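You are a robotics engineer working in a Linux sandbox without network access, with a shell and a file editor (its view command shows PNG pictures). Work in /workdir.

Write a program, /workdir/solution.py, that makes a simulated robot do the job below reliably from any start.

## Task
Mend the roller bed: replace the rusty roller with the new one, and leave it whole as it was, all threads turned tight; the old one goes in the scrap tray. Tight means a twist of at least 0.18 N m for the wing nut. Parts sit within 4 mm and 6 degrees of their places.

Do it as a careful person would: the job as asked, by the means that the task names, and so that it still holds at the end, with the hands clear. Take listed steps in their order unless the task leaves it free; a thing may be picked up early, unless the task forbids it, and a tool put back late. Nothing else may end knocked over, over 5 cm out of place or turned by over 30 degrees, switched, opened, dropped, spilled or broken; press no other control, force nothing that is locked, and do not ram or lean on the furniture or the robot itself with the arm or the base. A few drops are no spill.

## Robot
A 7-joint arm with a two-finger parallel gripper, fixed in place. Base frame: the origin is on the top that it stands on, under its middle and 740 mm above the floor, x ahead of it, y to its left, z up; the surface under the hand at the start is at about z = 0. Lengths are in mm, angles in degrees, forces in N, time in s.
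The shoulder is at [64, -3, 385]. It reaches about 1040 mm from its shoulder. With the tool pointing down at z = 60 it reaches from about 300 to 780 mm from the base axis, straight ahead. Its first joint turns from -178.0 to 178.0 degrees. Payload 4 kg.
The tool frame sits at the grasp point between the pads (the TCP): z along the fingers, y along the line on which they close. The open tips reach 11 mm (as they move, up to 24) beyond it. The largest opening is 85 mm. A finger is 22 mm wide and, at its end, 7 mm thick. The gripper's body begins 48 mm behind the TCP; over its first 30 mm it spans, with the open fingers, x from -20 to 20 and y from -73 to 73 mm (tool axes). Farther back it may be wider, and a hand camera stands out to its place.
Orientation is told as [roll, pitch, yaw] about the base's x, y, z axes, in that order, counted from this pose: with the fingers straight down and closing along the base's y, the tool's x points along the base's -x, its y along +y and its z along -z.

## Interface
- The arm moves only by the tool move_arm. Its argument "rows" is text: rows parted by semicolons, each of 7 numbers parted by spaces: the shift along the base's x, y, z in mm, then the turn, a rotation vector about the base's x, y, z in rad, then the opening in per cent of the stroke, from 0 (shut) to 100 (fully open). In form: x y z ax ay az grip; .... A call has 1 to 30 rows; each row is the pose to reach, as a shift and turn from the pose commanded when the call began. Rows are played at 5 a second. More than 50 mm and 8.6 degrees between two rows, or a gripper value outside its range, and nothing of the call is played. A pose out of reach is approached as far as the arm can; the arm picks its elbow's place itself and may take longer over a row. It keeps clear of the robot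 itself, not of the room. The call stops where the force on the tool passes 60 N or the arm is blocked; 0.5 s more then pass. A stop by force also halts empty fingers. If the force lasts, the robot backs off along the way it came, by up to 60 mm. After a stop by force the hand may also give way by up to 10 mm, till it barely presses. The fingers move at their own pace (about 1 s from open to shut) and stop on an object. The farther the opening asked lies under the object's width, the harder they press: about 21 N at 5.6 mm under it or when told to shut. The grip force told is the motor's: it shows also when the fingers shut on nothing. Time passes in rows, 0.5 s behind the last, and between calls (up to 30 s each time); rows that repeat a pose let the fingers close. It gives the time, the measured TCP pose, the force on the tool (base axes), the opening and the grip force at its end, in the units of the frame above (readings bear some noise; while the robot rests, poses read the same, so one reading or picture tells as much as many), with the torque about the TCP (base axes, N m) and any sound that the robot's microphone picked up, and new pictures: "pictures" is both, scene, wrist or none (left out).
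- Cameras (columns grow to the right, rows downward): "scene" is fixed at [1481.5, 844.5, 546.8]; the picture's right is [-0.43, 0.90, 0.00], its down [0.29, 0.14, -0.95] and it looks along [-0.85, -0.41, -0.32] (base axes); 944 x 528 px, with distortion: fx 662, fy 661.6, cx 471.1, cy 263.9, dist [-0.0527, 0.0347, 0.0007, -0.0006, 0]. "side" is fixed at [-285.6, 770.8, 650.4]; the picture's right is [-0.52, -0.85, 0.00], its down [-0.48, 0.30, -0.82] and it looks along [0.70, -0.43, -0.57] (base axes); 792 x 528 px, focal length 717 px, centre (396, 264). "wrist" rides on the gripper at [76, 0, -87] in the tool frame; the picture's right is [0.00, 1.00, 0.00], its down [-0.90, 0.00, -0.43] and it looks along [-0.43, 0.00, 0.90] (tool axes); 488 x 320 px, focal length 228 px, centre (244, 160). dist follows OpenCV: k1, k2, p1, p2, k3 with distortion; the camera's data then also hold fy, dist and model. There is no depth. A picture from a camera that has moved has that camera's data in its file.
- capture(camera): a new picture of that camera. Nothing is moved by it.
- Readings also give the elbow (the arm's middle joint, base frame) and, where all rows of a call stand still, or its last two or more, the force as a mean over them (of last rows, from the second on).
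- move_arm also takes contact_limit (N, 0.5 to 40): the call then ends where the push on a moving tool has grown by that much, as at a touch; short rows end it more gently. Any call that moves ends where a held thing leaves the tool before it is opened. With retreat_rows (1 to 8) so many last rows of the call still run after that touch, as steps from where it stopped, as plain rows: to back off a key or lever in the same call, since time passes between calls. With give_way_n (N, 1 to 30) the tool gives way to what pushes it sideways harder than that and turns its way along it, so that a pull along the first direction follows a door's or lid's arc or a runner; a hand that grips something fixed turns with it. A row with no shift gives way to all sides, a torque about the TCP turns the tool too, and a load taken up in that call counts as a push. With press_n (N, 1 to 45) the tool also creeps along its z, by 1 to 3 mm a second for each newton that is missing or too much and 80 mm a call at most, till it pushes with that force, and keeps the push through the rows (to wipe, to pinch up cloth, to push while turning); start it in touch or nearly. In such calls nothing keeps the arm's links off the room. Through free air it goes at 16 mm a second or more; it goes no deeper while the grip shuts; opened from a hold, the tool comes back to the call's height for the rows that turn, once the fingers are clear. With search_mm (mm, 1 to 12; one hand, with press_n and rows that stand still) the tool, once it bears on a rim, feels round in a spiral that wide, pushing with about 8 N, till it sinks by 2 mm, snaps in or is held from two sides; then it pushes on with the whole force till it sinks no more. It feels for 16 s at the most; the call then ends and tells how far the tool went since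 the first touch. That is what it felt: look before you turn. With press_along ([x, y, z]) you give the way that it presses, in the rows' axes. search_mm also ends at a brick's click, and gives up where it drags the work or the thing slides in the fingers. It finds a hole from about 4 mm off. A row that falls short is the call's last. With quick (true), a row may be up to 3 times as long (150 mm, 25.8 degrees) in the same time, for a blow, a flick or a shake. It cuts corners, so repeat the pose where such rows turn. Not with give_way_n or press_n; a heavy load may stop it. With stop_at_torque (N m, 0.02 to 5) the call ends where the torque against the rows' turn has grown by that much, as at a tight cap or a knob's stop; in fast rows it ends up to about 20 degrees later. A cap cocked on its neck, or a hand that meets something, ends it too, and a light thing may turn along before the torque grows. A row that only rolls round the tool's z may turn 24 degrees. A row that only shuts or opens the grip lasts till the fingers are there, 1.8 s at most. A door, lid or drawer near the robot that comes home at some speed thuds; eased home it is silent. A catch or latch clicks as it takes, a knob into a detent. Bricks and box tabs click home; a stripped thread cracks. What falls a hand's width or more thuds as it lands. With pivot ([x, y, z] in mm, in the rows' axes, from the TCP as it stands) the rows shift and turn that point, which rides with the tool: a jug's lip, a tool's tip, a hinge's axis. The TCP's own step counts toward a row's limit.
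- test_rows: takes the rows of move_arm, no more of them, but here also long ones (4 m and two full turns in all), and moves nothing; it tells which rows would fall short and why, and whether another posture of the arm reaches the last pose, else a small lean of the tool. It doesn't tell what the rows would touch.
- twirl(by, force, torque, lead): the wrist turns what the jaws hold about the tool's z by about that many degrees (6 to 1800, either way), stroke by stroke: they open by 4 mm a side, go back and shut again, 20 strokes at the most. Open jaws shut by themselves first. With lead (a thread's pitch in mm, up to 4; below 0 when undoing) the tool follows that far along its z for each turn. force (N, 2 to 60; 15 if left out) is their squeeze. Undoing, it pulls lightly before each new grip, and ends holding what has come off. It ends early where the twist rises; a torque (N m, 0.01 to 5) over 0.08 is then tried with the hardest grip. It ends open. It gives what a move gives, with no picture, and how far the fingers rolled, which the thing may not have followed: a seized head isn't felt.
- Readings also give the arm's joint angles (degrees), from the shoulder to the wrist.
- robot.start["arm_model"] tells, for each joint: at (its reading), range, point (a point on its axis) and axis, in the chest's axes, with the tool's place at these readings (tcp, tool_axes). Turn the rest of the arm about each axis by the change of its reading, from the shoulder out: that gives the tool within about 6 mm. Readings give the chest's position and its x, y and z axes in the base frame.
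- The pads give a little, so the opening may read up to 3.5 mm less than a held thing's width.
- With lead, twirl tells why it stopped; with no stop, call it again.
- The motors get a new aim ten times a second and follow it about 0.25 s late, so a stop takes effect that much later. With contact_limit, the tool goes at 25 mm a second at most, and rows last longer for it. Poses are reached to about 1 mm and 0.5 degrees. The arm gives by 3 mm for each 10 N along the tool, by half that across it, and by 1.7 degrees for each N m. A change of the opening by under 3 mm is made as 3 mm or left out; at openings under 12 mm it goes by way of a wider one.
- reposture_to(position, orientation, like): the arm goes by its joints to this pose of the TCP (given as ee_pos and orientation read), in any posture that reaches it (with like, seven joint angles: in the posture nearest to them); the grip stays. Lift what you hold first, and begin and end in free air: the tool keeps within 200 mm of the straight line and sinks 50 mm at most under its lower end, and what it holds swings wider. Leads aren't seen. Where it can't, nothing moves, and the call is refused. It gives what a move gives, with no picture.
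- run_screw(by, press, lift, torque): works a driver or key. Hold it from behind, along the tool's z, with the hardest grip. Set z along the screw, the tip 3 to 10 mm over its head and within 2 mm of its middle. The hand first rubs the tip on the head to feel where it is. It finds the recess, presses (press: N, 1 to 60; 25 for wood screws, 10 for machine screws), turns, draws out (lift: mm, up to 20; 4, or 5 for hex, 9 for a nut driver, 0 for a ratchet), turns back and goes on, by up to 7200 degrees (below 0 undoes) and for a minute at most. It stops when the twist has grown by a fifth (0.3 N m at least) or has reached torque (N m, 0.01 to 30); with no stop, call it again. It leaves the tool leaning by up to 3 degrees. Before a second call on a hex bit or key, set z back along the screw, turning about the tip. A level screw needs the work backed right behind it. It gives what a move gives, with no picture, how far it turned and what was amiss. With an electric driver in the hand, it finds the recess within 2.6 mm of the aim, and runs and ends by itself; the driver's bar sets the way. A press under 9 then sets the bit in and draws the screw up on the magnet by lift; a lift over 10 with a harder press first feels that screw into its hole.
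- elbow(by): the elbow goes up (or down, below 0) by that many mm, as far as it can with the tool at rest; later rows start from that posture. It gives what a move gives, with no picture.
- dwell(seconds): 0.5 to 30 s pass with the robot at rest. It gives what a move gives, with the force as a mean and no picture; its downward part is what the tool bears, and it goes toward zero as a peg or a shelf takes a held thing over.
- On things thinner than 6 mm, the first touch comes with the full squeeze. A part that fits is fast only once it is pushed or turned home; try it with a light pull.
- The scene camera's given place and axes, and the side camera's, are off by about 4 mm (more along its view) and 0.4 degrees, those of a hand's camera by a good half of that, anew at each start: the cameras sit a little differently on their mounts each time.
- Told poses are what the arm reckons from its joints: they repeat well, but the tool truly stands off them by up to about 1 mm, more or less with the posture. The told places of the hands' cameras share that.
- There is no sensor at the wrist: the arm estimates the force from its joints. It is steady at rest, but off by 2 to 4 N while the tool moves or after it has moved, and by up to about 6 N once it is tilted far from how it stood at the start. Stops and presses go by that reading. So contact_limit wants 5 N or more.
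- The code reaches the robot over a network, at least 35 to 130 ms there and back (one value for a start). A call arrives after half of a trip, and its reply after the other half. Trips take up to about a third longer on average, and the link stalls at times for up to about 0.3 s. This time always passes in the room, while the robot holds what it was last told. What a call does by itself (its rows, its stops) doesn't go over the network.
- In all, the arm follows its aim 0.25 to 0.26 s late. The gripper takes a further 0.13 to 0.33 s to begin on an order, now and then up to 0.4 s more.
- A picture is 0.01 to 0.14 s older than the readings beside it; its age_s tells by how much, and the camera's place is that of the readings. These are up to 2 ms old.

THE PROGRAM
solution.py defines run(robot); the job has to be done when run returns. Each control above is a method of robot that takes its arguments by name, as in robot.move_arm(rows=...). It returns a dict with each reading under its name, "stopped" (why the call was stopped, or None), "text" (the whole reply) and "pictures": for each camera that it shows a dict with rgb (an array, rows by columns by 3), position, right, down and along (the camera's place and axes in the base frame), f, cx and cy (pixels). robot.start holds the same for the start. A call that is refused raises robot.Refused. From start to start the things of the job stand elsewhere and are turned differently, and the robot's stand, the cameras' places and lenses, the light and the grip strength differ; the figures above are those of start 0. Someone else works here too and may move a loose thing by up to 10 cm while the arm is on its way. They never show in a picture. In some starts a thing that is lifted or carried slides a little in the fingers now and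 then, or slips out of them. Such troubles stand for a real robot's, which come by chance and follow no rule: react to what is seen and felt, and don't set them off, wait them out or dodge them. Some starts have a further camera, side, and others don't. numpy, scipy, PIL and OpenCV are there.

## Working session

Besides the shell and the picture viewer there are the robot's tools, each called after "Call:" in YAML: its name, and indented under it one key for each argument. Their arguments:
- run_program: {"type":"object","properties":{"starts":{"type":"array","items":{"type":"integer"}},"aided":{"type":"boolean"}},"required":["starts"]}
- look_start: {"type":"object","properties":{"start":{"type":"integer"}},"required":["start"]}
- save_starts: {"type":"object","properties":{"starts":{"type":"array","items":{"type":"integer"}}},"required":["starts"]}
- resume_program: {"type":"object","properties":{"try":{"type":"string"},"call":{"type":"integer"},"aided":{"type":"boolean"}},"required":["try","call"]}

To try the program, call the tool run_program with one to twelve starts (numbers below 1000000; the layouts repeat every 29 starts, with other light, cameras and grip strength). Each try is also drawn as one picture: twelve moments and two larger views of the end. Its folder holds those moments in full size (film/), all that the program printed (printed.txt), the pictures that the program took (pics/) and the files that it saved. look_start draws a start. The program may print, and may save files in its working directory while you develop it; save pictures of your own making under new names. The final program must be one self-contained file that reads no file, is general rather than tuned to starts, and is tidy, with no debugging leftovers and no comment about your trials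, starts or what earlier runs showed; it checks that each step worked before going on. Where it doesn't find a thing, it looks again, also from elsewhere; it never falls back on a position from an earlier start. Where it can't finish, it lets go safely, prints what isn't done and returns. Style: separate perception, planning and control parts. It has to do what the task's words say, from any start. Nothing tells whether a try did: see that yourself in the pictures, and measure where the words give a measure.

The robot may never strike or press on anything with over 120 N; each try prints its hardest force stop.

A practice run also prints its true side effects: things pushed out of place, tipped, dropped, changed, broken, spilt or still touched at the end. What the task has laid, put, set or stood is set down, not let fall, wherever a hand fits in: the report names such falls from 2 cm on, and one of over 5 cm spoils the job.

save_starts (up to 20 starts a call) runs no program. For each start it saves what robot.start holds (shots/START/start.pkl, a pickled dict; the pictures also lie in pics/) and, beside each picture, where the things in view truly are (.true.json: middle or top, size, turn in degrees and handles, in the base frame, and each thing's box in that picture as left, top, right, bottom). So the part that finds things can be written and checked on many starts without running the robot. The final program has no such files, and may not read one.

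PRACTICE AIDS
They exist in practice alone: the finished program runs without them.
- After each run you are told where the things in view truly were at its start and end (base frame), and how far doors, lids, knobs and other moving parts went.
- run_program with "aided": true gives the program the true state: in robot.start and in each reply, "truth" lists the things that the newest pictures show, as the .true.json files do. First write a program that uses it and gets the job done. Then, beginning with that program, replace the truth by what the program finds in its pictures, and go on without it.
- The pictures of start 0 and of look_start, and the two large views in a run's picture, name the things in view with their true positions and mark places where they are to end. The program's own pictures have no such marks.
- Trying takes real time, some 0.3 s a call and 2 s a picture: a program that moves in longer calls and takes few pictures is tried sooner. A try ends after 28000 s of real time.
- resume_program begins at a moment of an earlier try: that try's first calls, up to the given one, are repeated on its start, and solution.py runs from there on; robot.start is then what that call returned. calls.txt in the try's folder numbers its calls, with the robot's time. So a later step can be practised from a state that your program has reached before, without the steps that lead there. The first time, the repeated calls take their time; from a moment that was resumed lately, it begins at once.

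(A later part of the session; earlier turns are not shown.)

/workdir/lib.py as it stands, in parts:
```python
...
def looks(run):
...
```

```bash
cd /workdir && cat runs/038_start41/log.txt | cut -c1-260 | head -220
```

```text
> survey  #0
  = [549.6  69.9  -0.2][ 0.  0. -0.] mount [ 1.6 -1.6 -2.2  0.1 -0.3  0.2]
    wing nut [549.5 -25.1 111.8][ 0.  0. -0.] -> [597.6 -90.1   0. ][ 0.  0. 90.]
    wing nut [549.6 164.9 111.8][ 0.  0. -0.] -> [405.6 253.9   0. ][ 0.  0. -0.]
    side guide [549.5 -25.1  53.8][ 0.  0. -0.] -> [357.6 -90.1   0. ][ 0.  0. -0.]
    side guide [549.6 164.9  53.8][ 0.  0. -0.] -> [613.6 253.9   0. ][0.  0.  7.5]
    bridge [549.6  69.9  81.8][ 0.  0. 90.] -> [253.6 213.9   0. ][ 0.   0.  67.5]
    rusty roller [581.6  69.9  46.8][ 0.  0. 90.] -> None
    leaflet [646.4 297.5   0.1][0.  0.  7.3] -> None
    scrap tray [795.   94.9   0.6][ 0.   0.  89.2] -> None
    new roller [374.5 156.8  19. ][  0.   1. 106.] -> None
    roller rest [315.2  89.9  -0.1][ 0.  0. 90.] -> None
> remove wing nut #22
  > undo  #22
    > reach  #22
      grip #29 [ 0.3 -0.  26.6] w16.8
      = None
    grip #34 [ 0.4 -0.  26.6] w16.8
    grip #39 [ 0.4 -0.1 26.8] w16.8
    grip #44 [ 0.5 -0.6 27.4] w16.8
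    grip #49 [ 0.3 -0.  28.1] w16.8
    grip #54 [ 0.3  0.2 29.1] w16.8
    grip #59 [ 0.5  0.1 29.4] w16.8
    grip #64 [ 0.4 -0.6 29.9] w16.8
    grip #69 [ 0.5 -0.3 30.7] w16.8
    grip #74 [ 0.5 -0.1 30.6] w16.8
    rises #77 False [549.8 -25.2 143.2]
    grip #81 [ 0.4 -0.3 32.1] w16.8
    rises #84 False [549.7 -25.  144.6]
    grip #88 [ 0.3 -0.2 32.4] w16.8
    rises #91 False [549.7 -25.  144.8]
    grip #95 [ 0.5  0.2 32.9] w16.8
    rises #97 True [549.5 -25.4 148.3]
    = None
  > park  #98
    inspect #101 False q0.44 [ 0.  0. 26.][0. 0. 0.] ERR [ 0.2 -0.  -0.8] yaw 9.0 tilt 0
    #103 t199 [597.3 -90.3  25.6] F [0.2, 0.1, 1.6] Tz 0.02 w 16.8 stopped in row 2: the force on the tool changed by as much as was asked; the commanded pose now lies on the ro 
    inspect #104 False q0.37 [ 0.  0. 26.][0. 0. 0.] ERR [-0.6 -0.2 -0.5] yaw 9.0 tilt 0
    > let_go  #104
> remove wing nut #106
  > undo  #106
    > reach  #106
      grip #113 [-0.9  0.1 26. ] w16.8
      = None
    grip #118 [ 0.2  0.5 26.4] w16.8
    grip #123 [ 0.3  0.2 26.6] w16.8
    grip #128 [-0.   0.4 26.9] w16.8
    grip #133 [ 0.4  0.2 27.9] w16.8
    grip #138 [ 0.2  0.2 28.9] w16.8
    grip #143 [ 0.3  0.1 29.5] w16.8
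    grip #148 [ 0.4 -0.  29.8] w16.8
    grip #153 [-0.   0.2 30.6] w16.8
    grip #158 [ 0.5  0.1 31. ] w16.8
    rises #161 False [549.9 164.7 143.5]
    grip #165 [ 0.2  0.2 31.7] w16.8
    rises #168 False [550.  164.7 144. ]
    grip #172 [ 0.5 -0.4 32.3] w16.8
    rises #175 False [549.9 165.  144.9]
    grip #179 [ 0.5 -0.3 33.2] w16.8
    rises #181 True [549.6 164.5 148.7]
    = None
  > park  #182
    inspect #189 True q0.92 [-0.4  0.2 26. ][-0.  -0.   4.9] ERR [-0.  -0.2 -0.3] yaw 0.1 tilt 0
    #191 t356 [405.7 253.8  25.8] F [1.2, -0.5, 1.5] Tz 0.08 w 16.8 stopped in row 2: the force on the tool changed by as much as was asked; the commanded pose now lies on the ro 
    inspect #192 True q1.00 [-0.6  0.4 26. ][ 0.  -0.   4.9] ERR [ 0.1 -0.6 -0.3] yaw -0.8 tilt 0
    > let_go  #192
> remove bridge #194
  > take bridge #194
    still_there #197 True q0.00 [549.6  69.9  81.8][ 0.  0. 90.] ERR [-0.4 -0.1 -0.2] yaw -0.0 tilt 0
    still_there #199 True q0.00 [549.6  69.9  81.8][ 0.  0. 90.] ERR [-0.4 -0.1 -0.2] yaw -0.0 tilt 0
    inspect #201 True q1.00 [-16.1  -0.3  32. ][ 0.2 -0.3  0.2] ERR [-0.6 -0.2 -0.6] yaw 0.0 tilt 0
    > lift  #201
      inspect #203 True q1.00 [-16.   -0.4  32.6][ 0.2 -0.3  0.2] ERR [-0.1 -0.5 -1.6] yaw -0.0 tilt 0
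  > park  #203
    inspect #208 True q1.00 [-16.7  -0.3  31.8][0.2 0.2 0.1] ERR [-0.2 -0.9 -0.3] yaw -0.4 tilt 0
    #210 t385 [260.4 229.3  31.7] F [0.8, -1.3, -2.6] Tz 0.05 w 31.6 stopped in row 2: the force on the tool changed by as much as was asked; the commanded pose now lies on the ro 
    inspect #211 True q1.00 [-16.9  -0.4  30.9][0.2 0.4 0.1] ERR [-0.2  0.   0.8] yaw -0.4 tilt 0
    > let_go  #211
> remove side guide #213
  > take side guide #213
    still_there #217 True q0.00 [549.5 -25.1  53.8][ 0.  0. -0.] ERR [-0.5 -0.1 -0.2] yaw -0.0 tilt 0
    still_there #219 True q0.00 [549.5 -25.1  53.8][ 0.  0. -0.] ERR [-0.5 -0.1 -0.2] yaw -0.0 tilt 0
    inspect #221 True q0.88 [-0.1  0.2 29.6][0.1 0.1 0. ] ERR [-0.3 -0.5 -0.1] yaw -0.1 tilt 0
    > lift  #221
      inspect #223 True q0.99 [-0.2  0.3 29.7][0.1 0.2 0. ] ERR [-0.4 -0.1  0.2] yaw -0.1 tilt 0
  > park  #223
    inspect #226 True q1.00 [ 0.1  0.1 29.6][0.1 0.2 0.1] ERR [-1.1 -0.9 -0.1] yaw -0.0 tilt 0
    #228 t412 [357.9 -90.3  29.5] F [0.5, -1.0, 5.5] Tz 0.06 w 24.0 stopped in row 2: the force on the tool changed by as much as was asked; the commanded pose now lies on the ro 
    inspect #229 True q1.00 [-0.3  0.  29.5][0.1 0.3 0. ] ERR [-0.2 -0.5  0.1] yaw -0.1 tilt 0
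    > let_go  #229
> remove side guide #231
  > take side guide #231
    still_there #235 True q0.00 [549.6 164.9  53.8][ 0.  0. -0.] ERR [-0.4 -0.1 -0.2] yaw -0.0 tilt 0
    still_there #237 True q0.00 [549.6 164.9  53.8][ 0.  0. -0.] ERR [-0.4 -0.1 -0.2] yaw -0.0 tilt 0
    inspect #239 True q0.88 [-0.1  0.2 29. ][0.1 1.  0.1] ERR [-0.2 -0.2  0.6] yaw -0.0 tilt 0
    > lift  #239
      inspect #241 True q0.94 [-0.2  0.1 29.6][0.1 0.5 0.1] ERR [-0.4 -0.5 -0. ] yaw -0.0 tilt 0
  > park  #241
    inspect #244 True q1.00 [-0.4  0.4 29.8][0.1 0.4 0. ] ERR [-0.3 -0.2 -0.7] yaw -0.5 tilt 0
    inspect #247 True q1.00 [-0.5 -0.1 29.9][0.1 0.3 0.1] ERR [-0.1  0.1 -0.2] yaw -0.4 tilt 0
    > let_go  #247
> scrap rusty roller #249
  > take rusty roller #249
    still_there #252 True q0.00 [581.6  69.9  46.8][ 0.  0. 90.] ERR [-0.4 -0.1 -0.2] yaw -0.0 tilt 0
    still_there #254 True q0.00 [581.6  69.9  46.8][ 0.  0. 90.] ERR [-0.4 -0.1 -0.2] yaw -0.0 tilt 0
    inspect #256 True q0.95 [-4.2  0.2  8.4][  0.2   0.3 180. ] ERR [-1.  -0.4  1.2] yaw -0.2 tilt 0
    > lift  #256
      inspect #258 True q0.96 [-4.   0.8  9.1][   1.    -0.3 -179.9] ERR [-0.5 -0.1  0.6] yaw -0.0 tilt 0
  > lay_in_tray rusty roller #258
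    inspect #263 True q0.96 [-4.2  0.8  9.1][  0.3   0.3 180. ] ERR [-1.3 -0.7  0.4] yaw 0.3 tilt 6
    inspect #265 True q0.93 [-4.3  0.8  9.9][ -0.5   0.3 179.9] ERR [-0.6  0.1 -0.1] yaw 0.1 tilt 6
    > let_go  #265
  > see_again rusty roller #267
    = q1.00 [  25.3 -205.4  -24. ][ 0.   0.6 -0.8] ERR [-1.  -0.9 -0.2] yaw 0.2 tilt 8
> fit new roller #268
  > take new roller #268
    still_there #278 True q0.98 [373.6 157.8  18.9][  0.   -0.2 105.3] ERR [-0.4  0.8 -0.1] yaw 0.3 tilt 53
    still_there #281 True q0.80 [374.  157.6  18.6][  0.    0.1 105.2] ERR [-0.   0.6 -0.4] yaw 0.2 tilt 53
    inspect #283 True q0.79 [-39.6  -0.2  10.1][-0.3 -0.2 -0.2] ERR [-0.2  1.2 -0.3] yaw 0.2 tilt 53
    > lift  #283
      inspect #285 True q1.00 [-39.9  -0.3   9.6][-0.3  0.2 -0. ] ERR [-0.8  1.1  0.4] yaw 0.4 tilt 53
  > insert  #285
    ! Lost('the new roller is not where it should be')
  ! Lost('the new roller is not where it should be')
> back_off  #290
> locate new roller #292
  =  [416.6 236.3  18.3][  0.    0.4 158.3] ERR [-0.4 -0.7 -0.7] yaw 0.3 tilt 172
> fit new roller #301
  > take new roller #301
    still_there #305 True q0.98 [417.  236.2  19.1][  3.    0.4 158.2] ERR [ 0.  -0.8  0.1] yaw 0.2 tilt 172
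    still_there #308 True q0.85 [416.7 236.1  18.7][  3.    0.3 158.2] ERR [-0.3 -0.9 -0.3] yaw 0.2 tilt 172
    inspect #310 True q0.87 [-15.9   0.7  15.2][  0.3   0.2 179.9] ERR [-0. -1. -0.] yaw 0.1 tilt 173
    > lift  #310
      inspect #312 True q0.87 [-15.8   0.6  14.8][  0.9   0.2 179.9] ERR [-0.1 -0.8  0.8] yaw 0.1 tilt 173
  > insert  #312
    inspect #316 True q0.95 [-15.4   0.8  15.1][  0.7   0.2 180. ] ERR [-0.8 -0.3  0.7] yaw 0.2 tilt 170
    inspect #319 True q0.98 [-15.7   0.8  15. ][  0.5   0.2 179.9] ERR [-1.2 -0.8  0.3] yaw -0.0 tilt 170
    > let_go  #319
    = None
  > see_again new roller #321
    = q0.96 [ 1.  -0.1  0.1][-0.   0.9  0. ] ERR [-0.3 -0.1 -0.1] yaw -0.0 tilt 165
> fit side guide #322
  > take side guide #322
    still_there #327 True q1.00 [358.1 -90.4   0.1][ 0.   0.  -0.1] ERR [ 0.1 -0.4  0.1] yaw -0.1 tilt 0
    still_there #330 True q1.00 [357.6 -90.5  -0.1][ 0.   0.  -0.1] ERR [-0.4 -0.5 -0.1] yaw -0.1 tilt 0
    inspect #332 True q1.00 [-0.4  0.5 30.4][-0.1  0.   0.1] ERR [-0.4 -0.8 -0.2] yaw -0.1 tilt 0
    > lift  #332
      inspect #334 True q1.00 [-0.6  0.3 30.4][-0.1  0.1  0.1] ERR [-0.4 -0.9 -0.3] yaw -0.1 tilt 0
  > insert  #334
    ! Lost('the side guide is not where it should be')
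  ! Lost('the side guide is not where it should be')
> back_off  #339
> locate side guide #341
  =  [393.9 -92.7   0.2][ 0.   0.  -2.5] ERR [-1.1  0.3  0.2] yaw -0.5 tilt 0
> fit side guide #351
  > take side guide #351
    still_there #355 True q0.98 [394.5 -93.    0.2][ 0.   0.  -2.5] ERR [-0.5  0.   0.2] yaw -0.5 tilt 0
    still_there #358 True q1.00 [393.8 -93.    0.1][ 0.   0.  -2.5] ERR [-1.2 -0.   0.1] yaw -0.5 tilt 0
    inspect #360 True q1.00 [-0.9  0.4 30.4][-0.1  0.3 -0.2] ERR [-0.4 -0.2 -0. ] yaw -0.5 tilt 0
    > lift  #360
      inspect #362 True q1.00 [-1.   0.3 30.4][-0.1  0.1 -0.2] ERR [-0.5 -0.3 -0.3] yaw -0.5 tilt 0
  > insert  #362
    inspect #365 True q0.99 [-1.2  0.4 30.4][-0.1  0.4 -0.2] ERR [-0.4 -1.  -0.1] yaw -0.1 tilt 0
    #367 t619 [551.3 -24.8  84.4] F [-1.5, -1.3, 2.3] Tz 0.03 w 24.0 stopped in row 3: the force on the tool changed by as much as was asked; the commanded pose now lies on the ro 
    inspect #368 True q0.87 [-0.7  0.4 30.5][-0.1  0.8 -0. ] ERR [-0.1 -0.1 -0.1] yaw -0.0 tilt 0
    > let_go  #368
    = None
  > see_again side guide #370
    = q0.92 [2.  0.  0.9][-0.1 -0.6 -0. ] ERR [ 0.4 -0.   0.7] yaw -0.0 tilt 0
> fit side guide #371
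  > take side guide #371
    still_there #376 True q1.00 [617.8 259.4   0.1][0.  0.  4.4] ERR [-0.2 -0.6  0.1] yaw 0.4 tilt 0
    still_there #379 True q1.00 [617.4 259.3  -0.1][0.  0.  4.4] ERR [-0.6 -0.7 -0.1] yaw 0.4 tilt 0
    inspect #381 True q1.00 [-1.1  0.1 30.6][-0.   0.1 -0.1] ERR [-0.6 -0.3 -0.3] yaw 0.4 tilt 0
    > lift  #381
      inspect #383 True q1.00 [-1.1  0.  30.8][-0.  -0.  -0.1] ERR [-1.  -0.  -0.8] yaw 0.4 tilt 0
  > insert  #383
    ! Lost('the side guide is not where it should be')
  ! Lost('the side guide is not where it should be')
> back_off  #388
> locate side guide #390
  =  [564.7 274.6  -0.2][0. 0. 8.] ERR [-0.3 -0.4 -0.2] yaw 0.0 tilt 0
> fit side guide #399
  > take side guide #399
    > draw_free side guide #399
      still_there #403 True q1.00 [564.8 274.7  -0.2][0. 0. 8.] ERR [-0.2 -0.3 -0.2] yaw -0.0 tilt 0
      still_there #406 True q1.00 [565.2 274.7  -0.2][0. 0. 8.] ERR [ 0.2 -0.3 -0.2] yaw -0.0 tilt 0
      ! Lost('the side guide is not where it should be')
    ! Lost('the side guide is not where it should be')
  ! Lost('the side guide is not where it should be')
> back_off  #410
> locate side guide #412
  =  [573.  258.8  -0.3][0.  0.  8.2] ERR [ 0.  -0.2 -0.3] yaw 0.2 tilt 0
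> fit side guide #421
  > take side guide #421
    still_there #425 True q1.00 [573.4 259.   -0.2][0.  0.  8.2] ERR [ 0.4 -0.  -0.2] yaw 0.2 tilt 0
    still_there #428 True q1.00 [572.8 258.7  -0.3][0.  0.  8.2] ERR [-0.2 -0.3 -0.3] yaw 0.2 tilt 0
    inspect #430 True q1.00 [-0.7  0.2 30.7][-0.2  0.1 -0.1] ERR [-1.1 -0.  -0.4] yaw 0.1 tilt 0
    > lift  #430
      inspect #432 True q1.00 [-0.6  0.6 30.4][-0.2 -0.  -0.1] ERR [-0.6 -0.6 -0.3] yaw 0.1 tilt 0
  > insert  #432
    inspect #435 True q0.94 [-0.5  0.3 30.5][-0.2  0.1  0. ] ERR [-0.4 -0.  -0.3] yaw 0.0 tilt 0
    inspect #438 True q0.84 [-0.3  0.3 30.2][-0.2  0.2  0. ] ERR [-0.1  0.  -0. ] yaw 0.0 tilt 0
    > let_go  #438
    = None
  > see_again side guide #440
    = q0.87 [1.  0.  1.3][-0.   0.1  0. ] ERR [-0.3 -0.1  1.1] yaw 0.0 tilt 0
> fit bridge #441
  > take bridge #441
    still_there #445 True q0.98 [254.  214.4   0. ][ 0.   0.  67.6] ERR [ 0.  -0.6  0. ] yaw -0.4 tilt 0
    still_there #448 True q0.99 [253.9 214.2   0.2][ 0.   0.  67.6] ERR [-0.1 -0.8  0.2] yaw -0.4 tilt 0
    inspect #450 True q1.00 [-16.1  -0.4  31.3][0.2 0.5 0. ] ERR [-0.4 -0.6  0.7] yaw -0.4 tilt 0
    > lift  #450
      inspect #452 True q1.00 [-15.9  -0.1  32.2][0.2 0.3 0. ] ERR [-0.4 -0.8 -0.1] yaw -0.4 tilt 0
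  > insert  #452
    ! Lost('the bridge is not where it should be')
  ! Lost('the bridge is not where it should be')
> back_off  #457
> locate bridge #459
  =  [370.2 192.6   0.2][ 0.   0.  97.9] ERR [-0.8 -0.4  0.2] yaw -0.1 tilt 0
```

```bash
cd /workdir && cat runs/038_start41/log.txt | cut -c1-260 | sed -n 220,300p; ls runs/038_start41 runs/038_start41/pics | head -30; cat lib.py
```

```text
  =  [370.2 192.6   0.2][ 0.   0.  97.9] ERR [-0.8 -0.4  0.2] yaw -0.1 tilt 0
> fit bridge #472
  > take bridge #472
    still_there #478 True q0.89 [370.8 192.7   0.1][ 0.   0.  98.2] ERR [-0.2 -0.3  0.1] yaw 0.2 tilt 0
    still_there #481 True q1.00 [372.  192.8   0.3][ 0.   0.  97.6] ERR [-0.  -0.2  0.3] yaw -0.4 tilt 0
    ! Lost('the bridge is not where it should be')
  ! Lost('the bridge is not where it should be')
> back_off  #482
> locate bridge #484
  =  [374.9 192.6   0.2][ 0.   0.  96.8] ERR [-1.1 -0.4  0.2] yaw -0.2 tilt 0
> fit bridge #499
  > take bridge #499
    still_there #505 True q0.88 [375.5 192.8   0.2][ 0.  0. 97.] ERR [-0.5 -0.2  0.2] yaw 0.0 tilt 0
    #507 t837 [371.1 208.1  40.2] F [0.9, -1.3, 0.2] Tz -0.02 w 46.4 stopped in row 2: the force on the tool changed by as much as was asked; the commanded pose now lies on the ro 
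    ! Lost('the bridge is not where it should be')
  ! Lost('the bridge is not where it should be')
> back_off  #507
> locate bridge #508
  =  [376.4 191.8   0.2][ 0.   0.  94.4] ERR [-1.6 -0.2  0.2] yaw -0.6 tilt 0
> fit bridge #521
  > take bridge #521
    still_there #526 True q0.91 [377.1 192.2   0.3][ 0.   0.  94.6] ERR [-0.9  0.2  0.3] yaw -0.4 tilt 0
    #528 t877 [373.5 208.3  40.2] F [-1.3, -0.7, -0.1] Tz -0.06 w 42.0 stopped in row 2: the force on the tool changed by as much as was asked; the commanded pose now lies on the ro 
    ! Lost('the bridge is not where it should be')
  ! Lost('the bridge is not where it should be')
> back_off  #528
> locate bridge #529
  =  [381.5 192.2   0.6][ 0.   0.  88.8] ERR [-0.5  0.2  0.6] yaw -0.2 tilt 0
> fit bridge #540
  > take bridge #540
    still_there #544 True q0.86 [381.6 192.2   0.4][ 0.   0.  88.8] ERR [-0.4  0.2  0.4] yaw -0.2 tilt 0
    still_there #547 True q1.00 [381.9 192.2   0.5][ 0.   0.  88.2] ERR [-0.1 -0.8  0.5] yaw 0.2 tilt 0
    ! Lost('the bridge is not where it should be')
  ! Lost('the bridge is not where it should be')
> back_off  #548
> locate bridge #550
  =  [382.5 192.5   0.7][ 0.   0.  85.4] ERR [-0.5 -0.5  0.7] yaw 0.4 tilt 0
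> fit bridge #563
  > take bridge #563
    still_there #567 True q0.89 [382.5 192.7   0.7][ 0.   0.  85.4] ERR [-0.5 -0.3  0.7] yaw 0.4 tilt 0
    still_there #570 True q0.98 [382.9 192.6   0.7][ 0.   0.  84.5] ERR [-0.1 -0.4  0.7] yaw 0.5 tilt 0
    ! Lost('the bridge is not where it should be')
  ! Lost('the bridge is not where it should be')
> back_off  #571
> locate bridge #573
  =  [383.3 192.7   0.6][ 0.  0. 82.] ERR [-0.7 -0.3  0.6] yaw 0.0 tilt 0
> fit bridge #587
  > take bridge #587
    still_there #591 True q0.87 [383.6 192.7   0.5][ 0.   0.  82.4] ERR [-0.4 -0.3  0.5] yaw 0.4 tilt 0
    still_there #594 True q1.00 [383.6 192.6   0.5][ 0.   0.  81.5] ERR [-0.4 -0.4  0.5] yaw 0.5 tilt 0
    ! Lost('the bridge is not where it should be')
  ! Lost('the bridge is not where it should be')
> back_off  #595
> locate bridge #597
  =  [384.2 192.7   0.8][ 0.   0.  80.2] ERR [ 0.2 -0.3  0.8] yaw 0.2 tilt 0
> fit bridge #614
  > take bridge #614
    still_there #618 True q0.78 [384.  192.5   0.7][ 0.   0.  80.2] ERR [-0.  -0.5  0.7] yaw 0.2 tilt 0
    still_there #621 True q1.00 [383.9 192.3   0.6][ 0.   0.  80.1] ERR [-0.1 -0.7  0.6] yaw 0.1 tilt 0
    ! Lost('the bridge is not where it should be')
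  ! Lost('the bridge is not where it should be')
> back_off  #622
> locate bridge #624
  =  [383.9 193.    0.7][ 0.   0.  80.1] ERR [-0.1 -0.   0.7] yaw 0.1 tilt 0
> fit bridge #637
  > take bridge #637
    still_there #641 True q0.87 [384.  192.7   0.6][ 0.   0.  80.1] ERR [ 0.  -0.3  0.6] yaw 0.1 tilt 0
    still_there #644 True q1.00 [384.  192.6   0.7][ 0.   0.  80.1] ERR [-0.  -0.4  0.7] yaw 0.1 tilt 0
    ! Lost('the bridge is not where it should be')
  ! Lost('the bridge is not where it should be')
> back_off  #645
> locate bridge #647
  =  [384.  193.    0.6][ 0.   0.  80.1] ERR [-0.   0.   0.6] yaw 0.1 tilt 0
> fit bridge #657
  > take bridge #657
    still_there #661 True q0.89 [384.  193.1   0.5][ 0.   0.  80.1] ERR [-0.   0.1  0.5] yaw 0.1 tilt 0
    still_there #664 True q1.00 [384.  192.5   0.5][ 0.   0.  80.1] ERR [ 0.  -0.5  0.5] yaw 0.1 tilt 0
    ! Lost('the bridge is not where it should be')
  ! Lost('the bridge is not where it should be')
> back_off  #665
> locate bridge #667
runs/038_start41:
all.txt
calls.txt
film
film.png
log.txt
looks.pkl
pics
printed.txt
solution.py

runs/038_start41/pics:
000_scene.json
000_scene.png
000_side.json
000_side.png
000_wrist.json
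000_wrist.png
006_wrist.json
006_wrist.png
010_wrist.json
010_wrist.png
013_wrist.json
013_wrist.png
017_wrist.json
017_wrist.png
021_wrist.json
021_wrist.png
024_wrist.json
024_wrist.png
import glob,pickle,numpy as np,cv2,time,util,mont
exec(''.join(open(f).read() for f in sorted(glob.glob('/workdir/src/*.py'))),globals())
def surveys():
    for f in sorted(glob.glob('/workdir/runs/01[34]_start*/survey.pkl')):
        yield int(f.split('start')[1].split('/')[0]),pickle.load(open(f,'rb'))
def tr(T,name): return [t for t in T if t['name']==name]
def draw(view,pose,outline,k=2,col=(0,0,255),im=None):
    if im is None: im=cv2.resize(np.asarray(view.picture['rgb'])[...,::-1].copy(),None,fx=k,fy=k,interpolation=cv2.INTER_CUBIC)
    for e in outline(pose.local(view.camera.p)):
        for u in view.project(pose(e.points)):
            cv2.circle(im,tuple(np.round(((u+.5)*k-.5)*16).astype(int).tolist()),12,col,-1,cv2.LINE_AA,4)
    return im
def sview(d,mount=np.zeros(6)):
    T=tool_pose(d['reading'])
    return View(d['pic'],mount).behind(moved(finger_boxes(d['reading']['gripper_width']),T),True)
import os
def fitted():
    if os.path.exists('/workdir/v/fitted.pkl'): F=pickle.load(open('/workdir/v/fitted.pkl','rb'))
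    else: F={}
    for i,S in surveys():
        if i not in F:
            vs=[sview(d) for d in S['data']]
            r1,q1=fit_edges(vs[:1],bed_outline,spot_bed(vs[:1])[0],(10,10,0,0,0,5))
            p,q=fit_edges(vs,bed_outline,r1,(5,5,1,.2,.2,2),mount_slack=(2.5,2.5,2.5,.3,.3,.3))
            F[i]=(p.p,p.R,vs[0].mount); pickle.dump(F,open('/workdir/v/fitted.pkl','wb'))
        T=util.load(i)[1]+[t for d in S['data'] for t in d['truth']]; p=Pose(*F[i][:2])
        if p.local(tr(T,'rusty roller')[0]['centre'])[0]<0: p=p@Pose.flat(0,0,180)
        yield i,S,[sview(d,F[i][2]) for d in S['data']],p,T
def looks(run):
    d=glob.glob('/workdir/runs/%s*'%run)[0]
    L=pickle.load(open(d+'/looks.pkl','rb'))
    F=sorted(glob.glob(d+'/pics/*_wrist.png'),key=lambda f:int(os.path.basename(f).split('_')[0]))
    F=[f for f in F if not os.path.basename(f).startswith('000')]
    F=F[len(F)-len(L):] if len(F)>len(L) else F
    for l,f in zip(L,F):
        l['file']=f; l['T']=Pose(*l['tool'])
    return {l['n']:l for l in L}
def lview(l,mask=True,mount=None):
    pic=dict(l['pic'],rgb=cv2.imread(l['file'])[...,::-1])
    v=View(pic,l['mount'] if mount is None else mount); v.picture=pic
    return v.behind(moved(finger_boxes(l['width']),l['T']),True) if mask else v
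```

```bash
cd /workdir && sed -n '476,484p;503,509p;545,549p' runs/038_start41/all.txt | cut -c1-250; python3 -c "
from lib import *
L=looks('038_start41')
ims=[cv2.resize(cv2.imread(L[n]['file']),None,fx=1.5,fy=1.5) for n in (478,481,526,547)]
cv2.imwrite('v/a.png',np.vstack([np.hstack(ims[:2]),np.hstack(ims[2:])]))
for n in (452,478,481,526,547,664): print(n,[(t['name'],t['centre'],t['yaw'],t['tilt']) for t in L[n]['truth'] if t['name'] in('wing nut','gauge bridge')])
"
```

```text
#475 t782.0 [368.4 208.5 190.1][179.9   0.1  97.8] aim [368.1 208.4 190.2][180.    0.   97.9] F [0.1, -1.2, 0.8] T [0.16, -0.07, 0.02] w 50.4 [ 19.  29. -20. 117.  17.  36.  47.] 
#476 t783.6 [368.2 208.4 190. ][179.9   0.1  97.8] aim [368.1 208.4 190.2][180.    0.   97.9] F [2.1, -0.9, -0.2] T [0.07, 0.18, 0.08] w 50.4 [ 35.  27.   1. 118.  -1.  35.  65.] 
#477 t785.0 [368.2 208.5  76.6][180.    0.2  97.8] aim [368.1 208.4 190.2][180.    0.   97.9] F [0.8, -1.2, 0.8] T [0.12, 0.05, 0.02] w 50.4 [ 34.  44.   0. 121.   0.  15.  64.] 
#478 t785.7 [368.1 208.5  77.1][179.9   0.1  97.8] aim [368.1 208.4  77.1][-180.     0.    97.9] F [0.4, -1.4, 0.7] T [0.16, -0.01, -0.01] w 50.4 [ 34.  44.   0. 121.   0.  15.  64.] 
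#479 t786.6 [368.2 208.2  66.6][-179.9   -0.2   98.2] aim [368.1 208.4  77.1][-180.     0.    97.9] F [2.6, -1.8, -0.5] T [0.24, 0.32, -0.02] w 50.4 [ 33.  45.  -0. 121.   0.  14.  64.] 
#480 t788.6 [367.9 208.6  31.8][-179.9   -0.1   98.2] aim [368.5 208.5  67.1][180.    0.   98.2] F [0.3, -0.6, 0.1] T [0.14, 0.02, -0.01] w 50.4 [ 34.  50.  -0. 121.   0.   9.  64.] 
#481 t789.4 [367.8 208.6  32. ][-179.9   -0.1   98.1] aim [368.5 208.5  32.1][180.    0.   98.2] F [0.6, -0.7, 0.2] T [0.16, 0.01, -0.01] w 50.4 [ 34.  50.  -0. 121.   0.   9.  64.] 
#482 t795.1 [368.8 208.1  32.5][-179.6   -0.1   98.2] aim [368.5 208.5  32.1][180.    0.   98.2] F [-0.2, -1.1, 0.6] T [0.05, -0.01, 0.01] w 42.8 [ 33.  50.  -0. 120.   1.   9.  64.] 
#483 t796.2 [368.7 208.1  32.5][-179.9   -0.2   98.1] aim [368.5 208.5  32.1][180.    0.   98.2] F [1.7, -1.8, 0.5] T [0.28, 0.25, 0.08] w 54.8 [ 33.  50.  -0. 121.   1.   9.  64.] 
#502 t830.2 [372.9 208.2 190.1][179.8  -0.2  96.7] aim [372.9 208.4 190.1][180.   -0.   96.8] F [0.2, -1.1, -0.7] T [0.23, -0.08, 0.03] w 46.4 [ 17.  30. -23. 117.  19.  36.  45.] 
#503 t831.5 [372.9 208.2 190. ][179.8  -0.1  96.7] aim [372.9 208.4 190.1][180.   -0.   96.8] F [-0.1, -0.4, 0.3] T [0.1, -0.18, -0.01] w 46.4 [ 25.  28. -12. 117.  10.  35.  54.] 
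#504 t832.9 [372.6 208.8  77.4][-179.9   -0.1   96.7] aim [372.9 208.4 190.1][180.   -0.   96.8] F [1.7, -1.1, -0.5] T [0.13, 0.11, 0.12] w 46.4 [ 29.  44.  -6. 120.  15.  16.  49.] 
#505 t833.6 [372.7 208.9  77.1][180.   -0.1  96.7] aim [372.9 208.5  77.2][-180.    -0.    96.8] F [1.5, -0.7, -1.0] T [0.09, 0.08, 0.1] w 46.4 [ 29.  44.  -6. 120.  15.  16.  49.] 
#506 t834.5 [373.4 209.2  66.7][-179.9   -0.1   97.2] aim [372.9 208.5  77.2][-180.    -0.    96.8] F [0.0, -1.3, 1.3] T [0.1, -0.1, 0.07] w 46.4 [ 30.  46.  -6. 120.  15.  15.  49.] 
#507 t836.7 [371.1 208.1  40.2][-179.    -0.2   97.4] aim [373.5 208.7  67.2][180.   0.  97.] F [0.9, -1.3, 0.2] T [0.33, -0.2, -0.02] w 46.4 [ 29.  50.  -5. 120.  16.  12.  49.] stopped in row 2: the force on the tool changed by as much a
#508 t839.1 [370.7 207.9  85. ][-179.1   -0.2   97.4] aim [373.5 208.7  40.2][180.   0.  97.] F [0.3, -0.2, -1.4] T [0.0, 0.02, 0.02] w 46.4 [ 28.  43.  -8. 120.  15.  18.  50.] 
#544 t904.3 [381.8 208.1  80.1][-179.8   -0.1   89. ] aim [381.8 208.3  80.2][-179.9   -0.    88.8] F [0.9, -1.0, -0.4] T [0.12, -0.03, 0.05] w 50.0 [ 34.  44.   3. 119.  -7.  18.  63.] 
#545 t905.1 [381.5 208.1  69.4][-179.7   -0.1   89. ] aim [381.8 208.3  80.2][-179.9   -0.    88.8] F [0.8, 0.2, 1.2] T [-0.05, -0.1, 0.08] w 50.0 [ 34.  45.   2. 119.  -7.  16.  63.] 
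#546 t907.1 [380.6 207.7  34.5][-179.5   -0.1   89. ] aim [382.  208.2  69.9][180.    0.   88.8] F [-1.5, -1.4, 1.9] T [0.25, 0.07, 0.04] w 50.0 [ 33.  50.   1. 119.  -7.  11.  63.] 
#547 t907.9 [380.8 207.9  34.6][-179.7   -0.1   89. ] aim [382.  208.2  34.9][180.    0.   88.8] F [-1.7, -1.3, 1.4] T [0.25, 0.05, 0.04] w 50.4 [ 34.  50.   1. 119.  -7.  11.  63.] 
#548 t913.5 [379.6 208.7  35.4][-179.5   -0.1   88.6] aim [382.  208.2  34.9][180.    0.   88.8] F [-3.9, 0.7, 0.8] T [0.27, 0.13, -0.02] w 43.2 [ 34.  50.   2. 119.  -7.  11.  63.] 
452 [('gauge bridge', [254.0, 215.0, 50.0], -22.0, 0), ('wing nut', [598.0, -90.0, 11.0], 81.0, 0), ('wing nut', [361.0, 215.0, 11.0], 0.0, 0)]
478 [('gauge bridge', [371.0, 193.0, 15.0], 8.0, 0), ('wing nut', [598.0, -90.0, 11.0], 81.0, 0), ('wing nut', [358.0, 215.0, 13.0], 6.0, 25)]
481 [('gauge bridge', [372.0, 193.0, 15.0], 8.0, 0), ('wing nut', [598.0, -90.0, 11.0], 81.0, 0), ('wing nut', [360.0, 216.0, 13.0], 4.0, 25)]
526 [('gauge bridge', [378.0, 192.0, 15.0], 5.0, 0), ('wing nut', [598.0, -90.0, 11.0], 81.0, 0), ('wing nut', [366.0, 216.0, 13.0], 4.0, 23)]
547 [('gauge bridge', [382.0, 193.0, 15.0], -2.0, 0), ('wing nut', [598.0, -90.0, 11.0], 81.0, 0), ('wing nut', [374.0, 216.0, 13.0], 0.0, 23)]
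664 [('gauge bridge', [384.0, 193.0, 15.0], -10.0, 0), ('wing nut', [598.0, -90.0, 11.0], 81.0, 0), ('wing nut', [379.0, 217.0, 13.0], -14.0, 25)]
```

View /workdir/v/a.png

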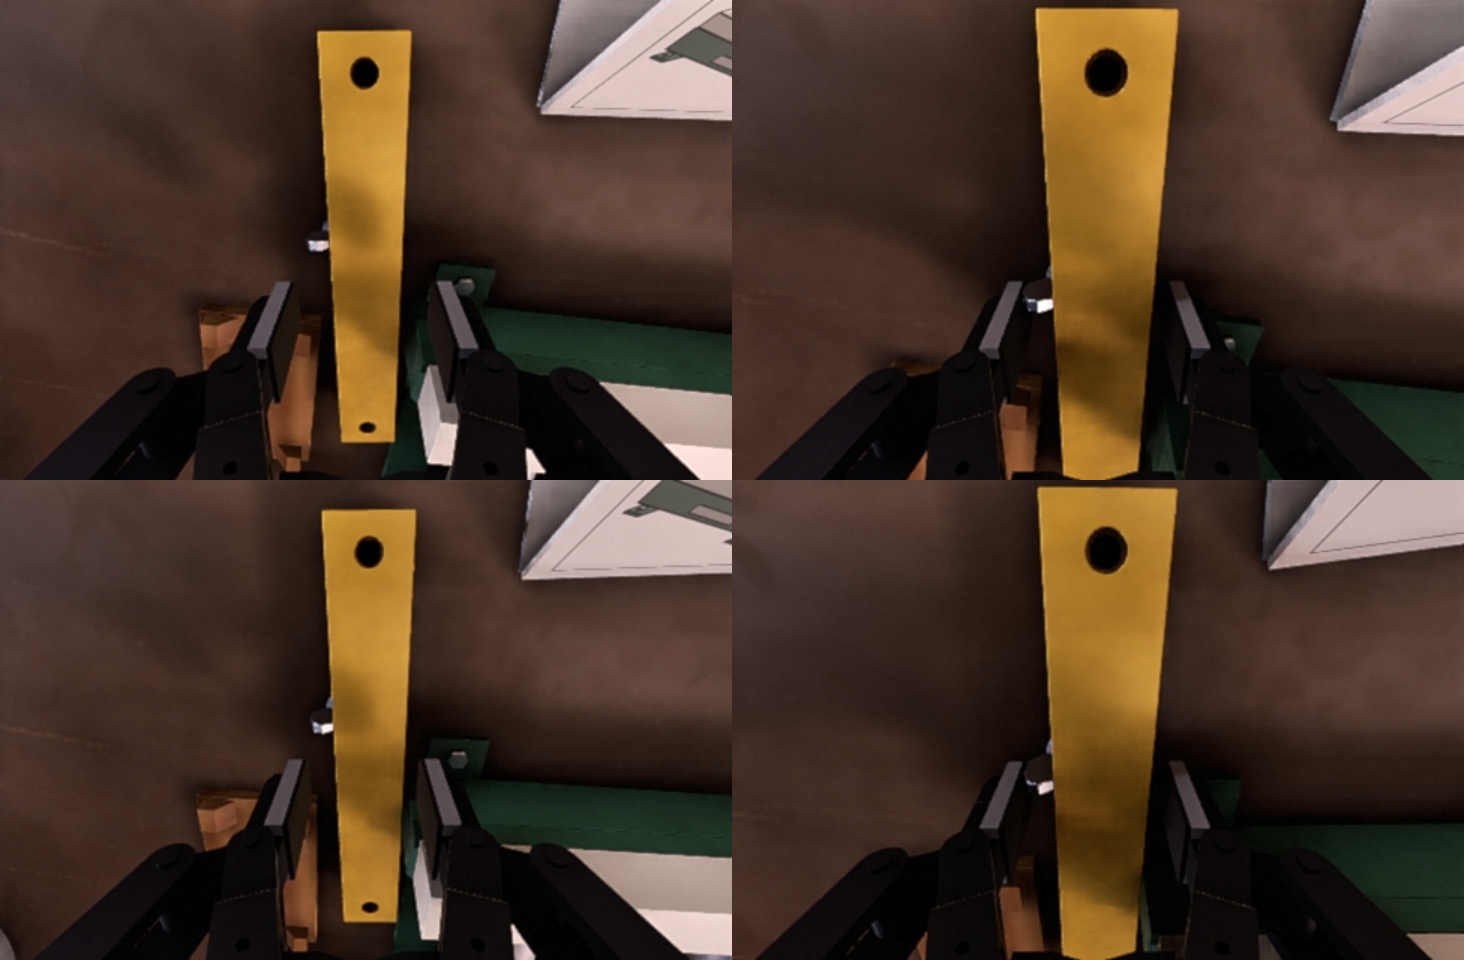

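```bash
cd /workdir && for s in 42 46; do head -12 runs/038_start$s/log.txt | cut -c1-200; grep -n -B12 -A6 "Lost('the side" runs/038_start$s/log.txt | head -40 | cut -c1-200; done
```

```text
> survey  #0
  = [ 297.8 -410.2    0.3][  0.   0. 135.] mount [-0.2 -1.4  1.2  0.1 -0.1 -0.2]
    wing nut [ 365.  -343.   112.3][  0.   0. 135.] -> [ 449.8 -362.2    0. ][ 0.  0. 45.]
    wing nut [ 230.7 -477.4  112.3][  0.   0. 135.] -> [ 209.8 -554.2    0. ][   0.    0. -165.]
    side guide [ 365.  -343.    54.3][  0.   0. 135.] -> [ 489.8 -314.2    0. ][  0.   0. 150.]
    side guide [ 230.7 -477.4   54.3][  0.   0. 135.] -> [ 449.8 -554.2    0. ][ 0.   0.  52.5]
    bridge [ 297.8 -410.2   82.3][   0.    0. -135.] -> [ 593.8 -466.2    0. ][   0.    0. -135.]
    rusty roller [ 320.5 -432.8   47.3][   0.    0. -135.] -> None
    leaflet [ 441.  -226.5    0.1][  0.    0.  -30.2] -> None
    scrap tray [ 565.9 -711.2    0.8][ 0.   0.  77.1] -> None
    new roller [ 147.1 -230.7   25.4][ 0.  -0.5 44.6] -> None
    roller rest [ 147.1 -230.7    0. ][ 0.  -0.5 44.6] -> None
155-    > let_go  #339
156-    = None
157-  > see_again side guide #341
158-    = q0.92 [-2.1  0.4  2.4][-0.   0.9  0.2] ERR [ 2.  -1.7  2.7] yaw 0.2 tilt 0
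159-> fit side guide #342
160-  > take side guide #342
161-    still_there #346 True q0.98 [ 450.5 -554.7    0.3][ 0.   0.  52.4] ERR [ 0.5 -0.7  0.3] yaw 0.4 tilt 0
162-    still_there #349 True q1.00 [ 450.3 -554.6    0.7][ 0.   0.  52.5] ERR [ 0.3 -0.6  0.7] yaw 0.5 tilt 0
163-    inspect #351 True q1.00 [ 0.5 -0.5 27.9][  -0.4   -0.  -180. ] ERR [-0.1 -0.4  1.6] yaw 0.4 tilt 0
164-    > lift  #351
165-      inspect #353 True q1.00 [ 0.6 -0.5 27.8][  -0.5   -0.  -180. ] ERR [ 0.2 -1.3  1.6] yaw 0.4 tilt 0
166-  > insert  #353
167:    ! Lost('the side guide is not where it should be')
168:  ! Lost('the side guide is not where it should be')
169-> back_off  #358
170-> locate side guide #360
171-  ! Trouble('the side guide is nowhere to be seen')
172-> back_off  #402
> survey  #0
  = [331.  499.9   0.1][ 0.   0.  90.3] mount [-0.4 -0.8 -0.1  0.1  0.3 -0.2]
    wing nut [426.  500.3 112.1][ 0.   0.  90.3] -> [491.  547.9   0. ][   0.     0.  -179.7]
    wing nut [236.  499.5 112.1][ 0.   0.  90.3] -> [139.  315.9   0. ][ 0.   0.  90.3]
    side guide [426.  500.3  54.1][ 0.   0.  90.3] -> [491.  307.9   0. ][ 0.   0.  90.3]
    side guide [236.  499.5  54.1][ 0.   0.  90.3] -> [147.  515.9   0. ][ 0.   0.  90.3]
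    bridge [331.  499.9  82.1][   0.     0.  -179.7] -> [219.  699.9   0. ][  0.    0.  172.8]
    rusty roller [330.8 531.9  47.1][   0.     0.  -179.7] -> None
    leaflet [ 95.8 457.3   0.2][ 0.  0. 93.] -> None
    scrap tray [175.5 823.2   0. ][ 0.   0.  -3.4] -> None
    new roller [312.  266.   26.2][-0.  -0.1  0.2] -> None
    roller rest [311.6 268.   -0. ][ 0.   0.  -0.4] -> None
137-    > let_go  #312
138-    = None
139-  > see_again new roller #314
140-    = q0.96 [-0.9  0.  -0.1][  -0.    -1.5 -179.9] ERR [-0.3 -1.1 -0.1] yaw 0.3 tilt 8
141-> fit side guide #315
142-  > take side guide #315
143-    still_there #320 True q0.90 [491.5 308.3   0.4][ 0.   0.  90.3] ERR [1.5 0.3 0.4] yaw 0.3 tilt 0
144-    still_there #323 True q1.00 [491.4 308.1   0.2][ 0.   0.  90.3] ERR [1.4 0.1 0.2] yaw 0.3 tilt 0
145-    inspect #325 True q1.00 [-0.8  0.6 30.8][-0.1 -0.  -0. ] ERR [ 0.9 -0.4 -0. ] yaw 0.4 tilt 0
146-    > lift  #325
147-      inspect #327 True q1.00 [-1.   0.8 31.6][-0.1 -0.1  0. ] ERR [ 1.3 -0.7 -1.1] yaw 0.4 tilt 0
148-  > insert  #327
149:    ! Lost('the side guide is not where it should be')
150:  ! Lost('the side guide is not where it should be')
151-> back_off  #332
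152-> locate side guide #334
153-  ! Trouble('the side guide is nowhere to be seen')
154-> back_off  #389
```

```bash
cd /workdir && sed -n '354,360p' runs/038_start42/all.txt | cut -c1-150; echo; sed -n '328,334p' runs/038_start46/all.txt | cut -c1-150; cat t20.py; cat t10.py
```

```text
#353 t653.3 [ 450.2 -554.5   64.4][-179.9    0.1 -127.6] aim [ 450.5 -554.7   65.3][ 180.     0.  -127.6] F [-0.8, 0.5, -0.9] T [0.16, -0.15, 0.12] w 
#354 t654.9 [ 449.7 -554.3  163. ][-180.     0.1 -127.6] aim [ 450.5 -554.7   65.3][ 180.     0.  -127.6] F [-2.0, 1.2, -1.6] T [-0.15, -0.44, 0.13] w
#355 t657.4 [ 294.7 -510.8  163.5][-179.9   -0.5  -72.2] aim [ 450.4 -554.6  163.9][-180.     0.  -127.6] F [0.1, 0.9, -0.3] T [0.09, -0.28, 0.09] w 2
#356 t658.6 [ 246.2 -486.7  164.4][-179.9   -0.7  -51.8] aim [ 294.8 -511.3  164. ][-180.    -0.2  -72. ] F [-1.9, 1.3, -0.2] T [-0.13, -0.42, 0.01] w
#357 t659.6 [ 246.  -486.7  164. ][180.   -0.5 -51.9] aim [ 245.6 -486.6  164. ][-180.    -0.3  -51.9] F [-2.0, 1.3, -0.3] T [-0.12, -0.4, -0.01] w 38
#358 t661.3 [ 246.  -486.7  164. ][180.   -0.5 -51.9] aim [ 245.6 -486.6  164. ][-180.    -0.3  -51.9] F [-2.0, 1.2, -0.3] T [-0.11, -0.41, -0.01] w 0
#359 t662.5 [ 246.  -486.7  164. ][180.   -0.5 -51.9] aim [ 245.6 -486.6  164. ][-180.    -0.3  -51.9] F [-2.0, 1.2, -0.4] T [-0.08, -0.4, -0.01] w 12

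#327 t579.7 [491.5 308.3  65.5][-179.9    0.    90.4] aim [491.5 308.3  65.4][180.    0.   90.3] F [-0.5, -0.4, -2.1] T [0.06, -0.19, -0.05] w 24.1 [3
#328 t581.1 [491.1 307.9 168.4][-179.9    0.    90.4] aim [491.5 308.3  65.4][180.    0.   90.3] F [1.5, -0.7, -2.6] T [0.24, 0.17, 0.04] w 24.1 [33. 
#329 t582.3 [479.8 368.1 167.4][-179.9    0.    90.4] aim [491.4 308.3 167.7][-180.     0.    90.3] F [0.8, -2.6, -0.9] T [0.49, 0.06, -0.02] w 24.1 [
#330 t583.5 [459.8 429.6 167.8][-179.9    0.2   89.9] aim [479.6 367.7 167.6][-180.     0.    90.3] F [0.9, -0.8, 0.7] T [0.17, 0.11, -0.02] w 38.7 [4
#331 t584.5 [459.7 429.4 168.1][-179.9    0.    89.9] aim [459.7 429.2 167.6][-179.9    0.1   90.2] F [0.5, -0.4, 1.0] T [0.15, 0.03, -0.02] w 38.7 [4
#332 t586.2 [459.7 429.4 168.1][-179.9    0.    89.9] aim [459.7 429.2 167.6][-179.9    0.1   90.2] F [0.5, -0.3, 0.8] T [0.13, 0.05, -0.03] w 0.0 [45
#333 t587.4 [459.7 429.4 168. ][-179.9    0.    89.9] aim [459.7 429.2 167.6][-179.9    0.1   90.2] F [0.4, -0.2, 0.8] T [0.11, 0.03, -0.02] w 12.0 [4
import sys
from lib import *
run=sys.argv[1]
L=looks(run); ns=sorted(L)
class FakeArm: pass
job=Job.__new__(Job); job.world=World(); job.overview=lambda *a:None
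vs=[lview(L[n]) for n in ns[1:6]]
bed=find_bed(vs[1]); bed,m=calibrate(vs,bed)
job.take_stock(vs,bed); w=job.world; w.bench=Bench(vs,bed)
t0=time.time()
try: plan_waiting(w,job.guides+[job.bridge],job.nuts)
except Trouble as e: print(e)
print(time.time()-t0)
b=w.bench; im=np.zeros(b.top.shape+(3,),np.uint8); im[b.top>0]=(60,60,60); im[b.bare]=(0,110,0)
im=cv2.resize(im,None,fx=3,fy=3,interpolation=cv2.INTER_NEAREST)
def dr(boxes,c):
    for x in boxes: cv2.polylines(im,[cv2.convexHull(np.round(b.cells(x.points())*3).astype(np.int32))],True,c,1)
dr(w.boxes(),(255,255,255))
for t in w.things:
    if t.parking: dr(moved(t.kind.boxes,t.parking),(0,255,255))
c=b.cells(SHOULDER)*3
for r in (262,720): cv2.circle(im,(int(c[0]),int(c[1])),int(r*3/4),(255,0,0))
cv2.imwrite('v/a.png',im[::-1])
from lib import *
import sys
np.set_printoptions(precision=0,suppress=True,linewidth=200)
class FakeBench(Bench):
    def __init__(s,bed):
        s.corner=bed.p[:2]-s.REACH; o=np.arange(0,2*s.REACH,s.CELL)
        P=bed.local(grid(s.corner[0]+o,s.corner[1]+o,[0]).reshape(len(o),-1,3).transpose(1,0,2))
        s.bare=(P[...,1]>-200)&(P[...,1]<420)&(abs(P[...,0])<480); s.top=s.bare.astype(np.uint8)
def world_of(i):
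    T=util.load(i)[1]
    if i+29<40: T+=util.load(i+29)[1]
    for k,S in SV.items():
        if k==i: T+=[t for d in S['data'] for t in d['truth']]
    b=tr(T,'gauge bridge')[0]; bed=Pose.flat(*b['centre'][:2],b['yaw']); t=tr(T,'bed scrap')[0]
    if bed.local(t['top'])[0]<0: bed=bed.turned('z',180)
    w=World(); w.bed=bed; w.bench=FakeBench(bed); w.fixed+=moved(FRAME_BOXES,bed)+moved(REST_BOXES,bed@Pose.flat(-235,20,90))
    for x in (-96,-32,96): w.fixed+=moved(ROLLER_BOXES,bed@Pose.flat(x,0,90,47))
    for l in tr(T,'leaflet')[:1]: w.fixed+=moved(LEAFLET_BOXES,Pose.flat(*l['centre'][:2],l['yaw'])@Pose((0,-96.5,0)))
    def seated(k,p): p=bed@p; return Thing(k,p,p)
    r=(tr(T,'new roller') or [dict(centre=bed((-235,20,27)),yaw=bed.yaw)])[0]
    w.things=[seated(GUIDE,Pose((0,y,54))) for y in(-95,95)]+[seated(BRIDGE,Pose.flat(0,0,90,82))]+[seated(NUT,Pose((0,y,112))) for y in(-95,95)]+[seated(RUSTY_ROLLER,Pose.flat(32,0,90,47)),Thing(NEW_ROLLER,Pose.flat(*r['centre'][:2],r['yaw']+90,r['centre'][2])),Thing(TRAY,Pose.flat(*t['top'][:2],t['yaw']+90))]
    return w
SV=dict(surveys())
def plot(w,extra=[]):
    im=np.full((380,560,3),255,np.uint8); f=lambda P:((w.bed.local(P)[:,:2]*(1,-1)+(560,500))/2).astype(np.int32)
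    cv2.line(im,(0,350),(560,350),(0,0,0))
    for b in w.boxes(): cv2.polylines(im,[cv2.convexHull(f(b.points()))],True,(120,120,120))
    for b in extra: cv2.polylines(im,[cv2.convexHull(f(b.points()))],True,(0,0,255))
    return im
if __name__=='__main__':
  ims=[]
  for i in range(29):
    w=world_of(i); t0=time.time()
    try:
        plan_waiting(w,w.things[:3],w.things[3:5])
        t1=time.time()
        for th in w.things[:5]: th.pose=th.parking
        rusty,new,tray=w.things[5:]
        g=plan_grip(w,rusty,lambda h:plan_scrapping(w,rusty,h,tray)[0]); sp=plan_scrapping(w,rusty,g.hold,tray)[1]; rusty.pose=sp; st=sp@g.hold.inverse()
        g2=plan_grip(w,new,lambda h:plan_setting(w,new,h,rusty.seat)[0])
        lean=lambda t:round(np.degrees(np.arccos(min(1,-t.R[2,2]))))
        print(i,'scrap lean',lean(g.tool),lean(st),'drop',round(sp.p[2]-23),'| new lean',lean(g2.tool),g2.hold.p,g2.opening,round(hand_cost(g2.tool,g2.opening,w.obstacles(new))),plan_setting(w,new,g2.hold,rusty.seat)[0],round(t1-t0,1),round(time.time()-t1,1))
        ims.append(plot(w,[b for th in w.things[:5] for b in th.boxes]+moved(finger_boxes(48)[1:],g2.tool)))
    except Exception as e: print(i,'FAIL',repr(e)); ims.append(plot(w))
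  mont.mont(ims,6,330,'v/a.png',list(range(29)))
```

```bash
cd /workdir && python3 t20.py 038_start42 2>&1 | tail -3; ls -t v | head -3
```

```text
3.459897041320801
a.png
o0.txt
o1.txt
```

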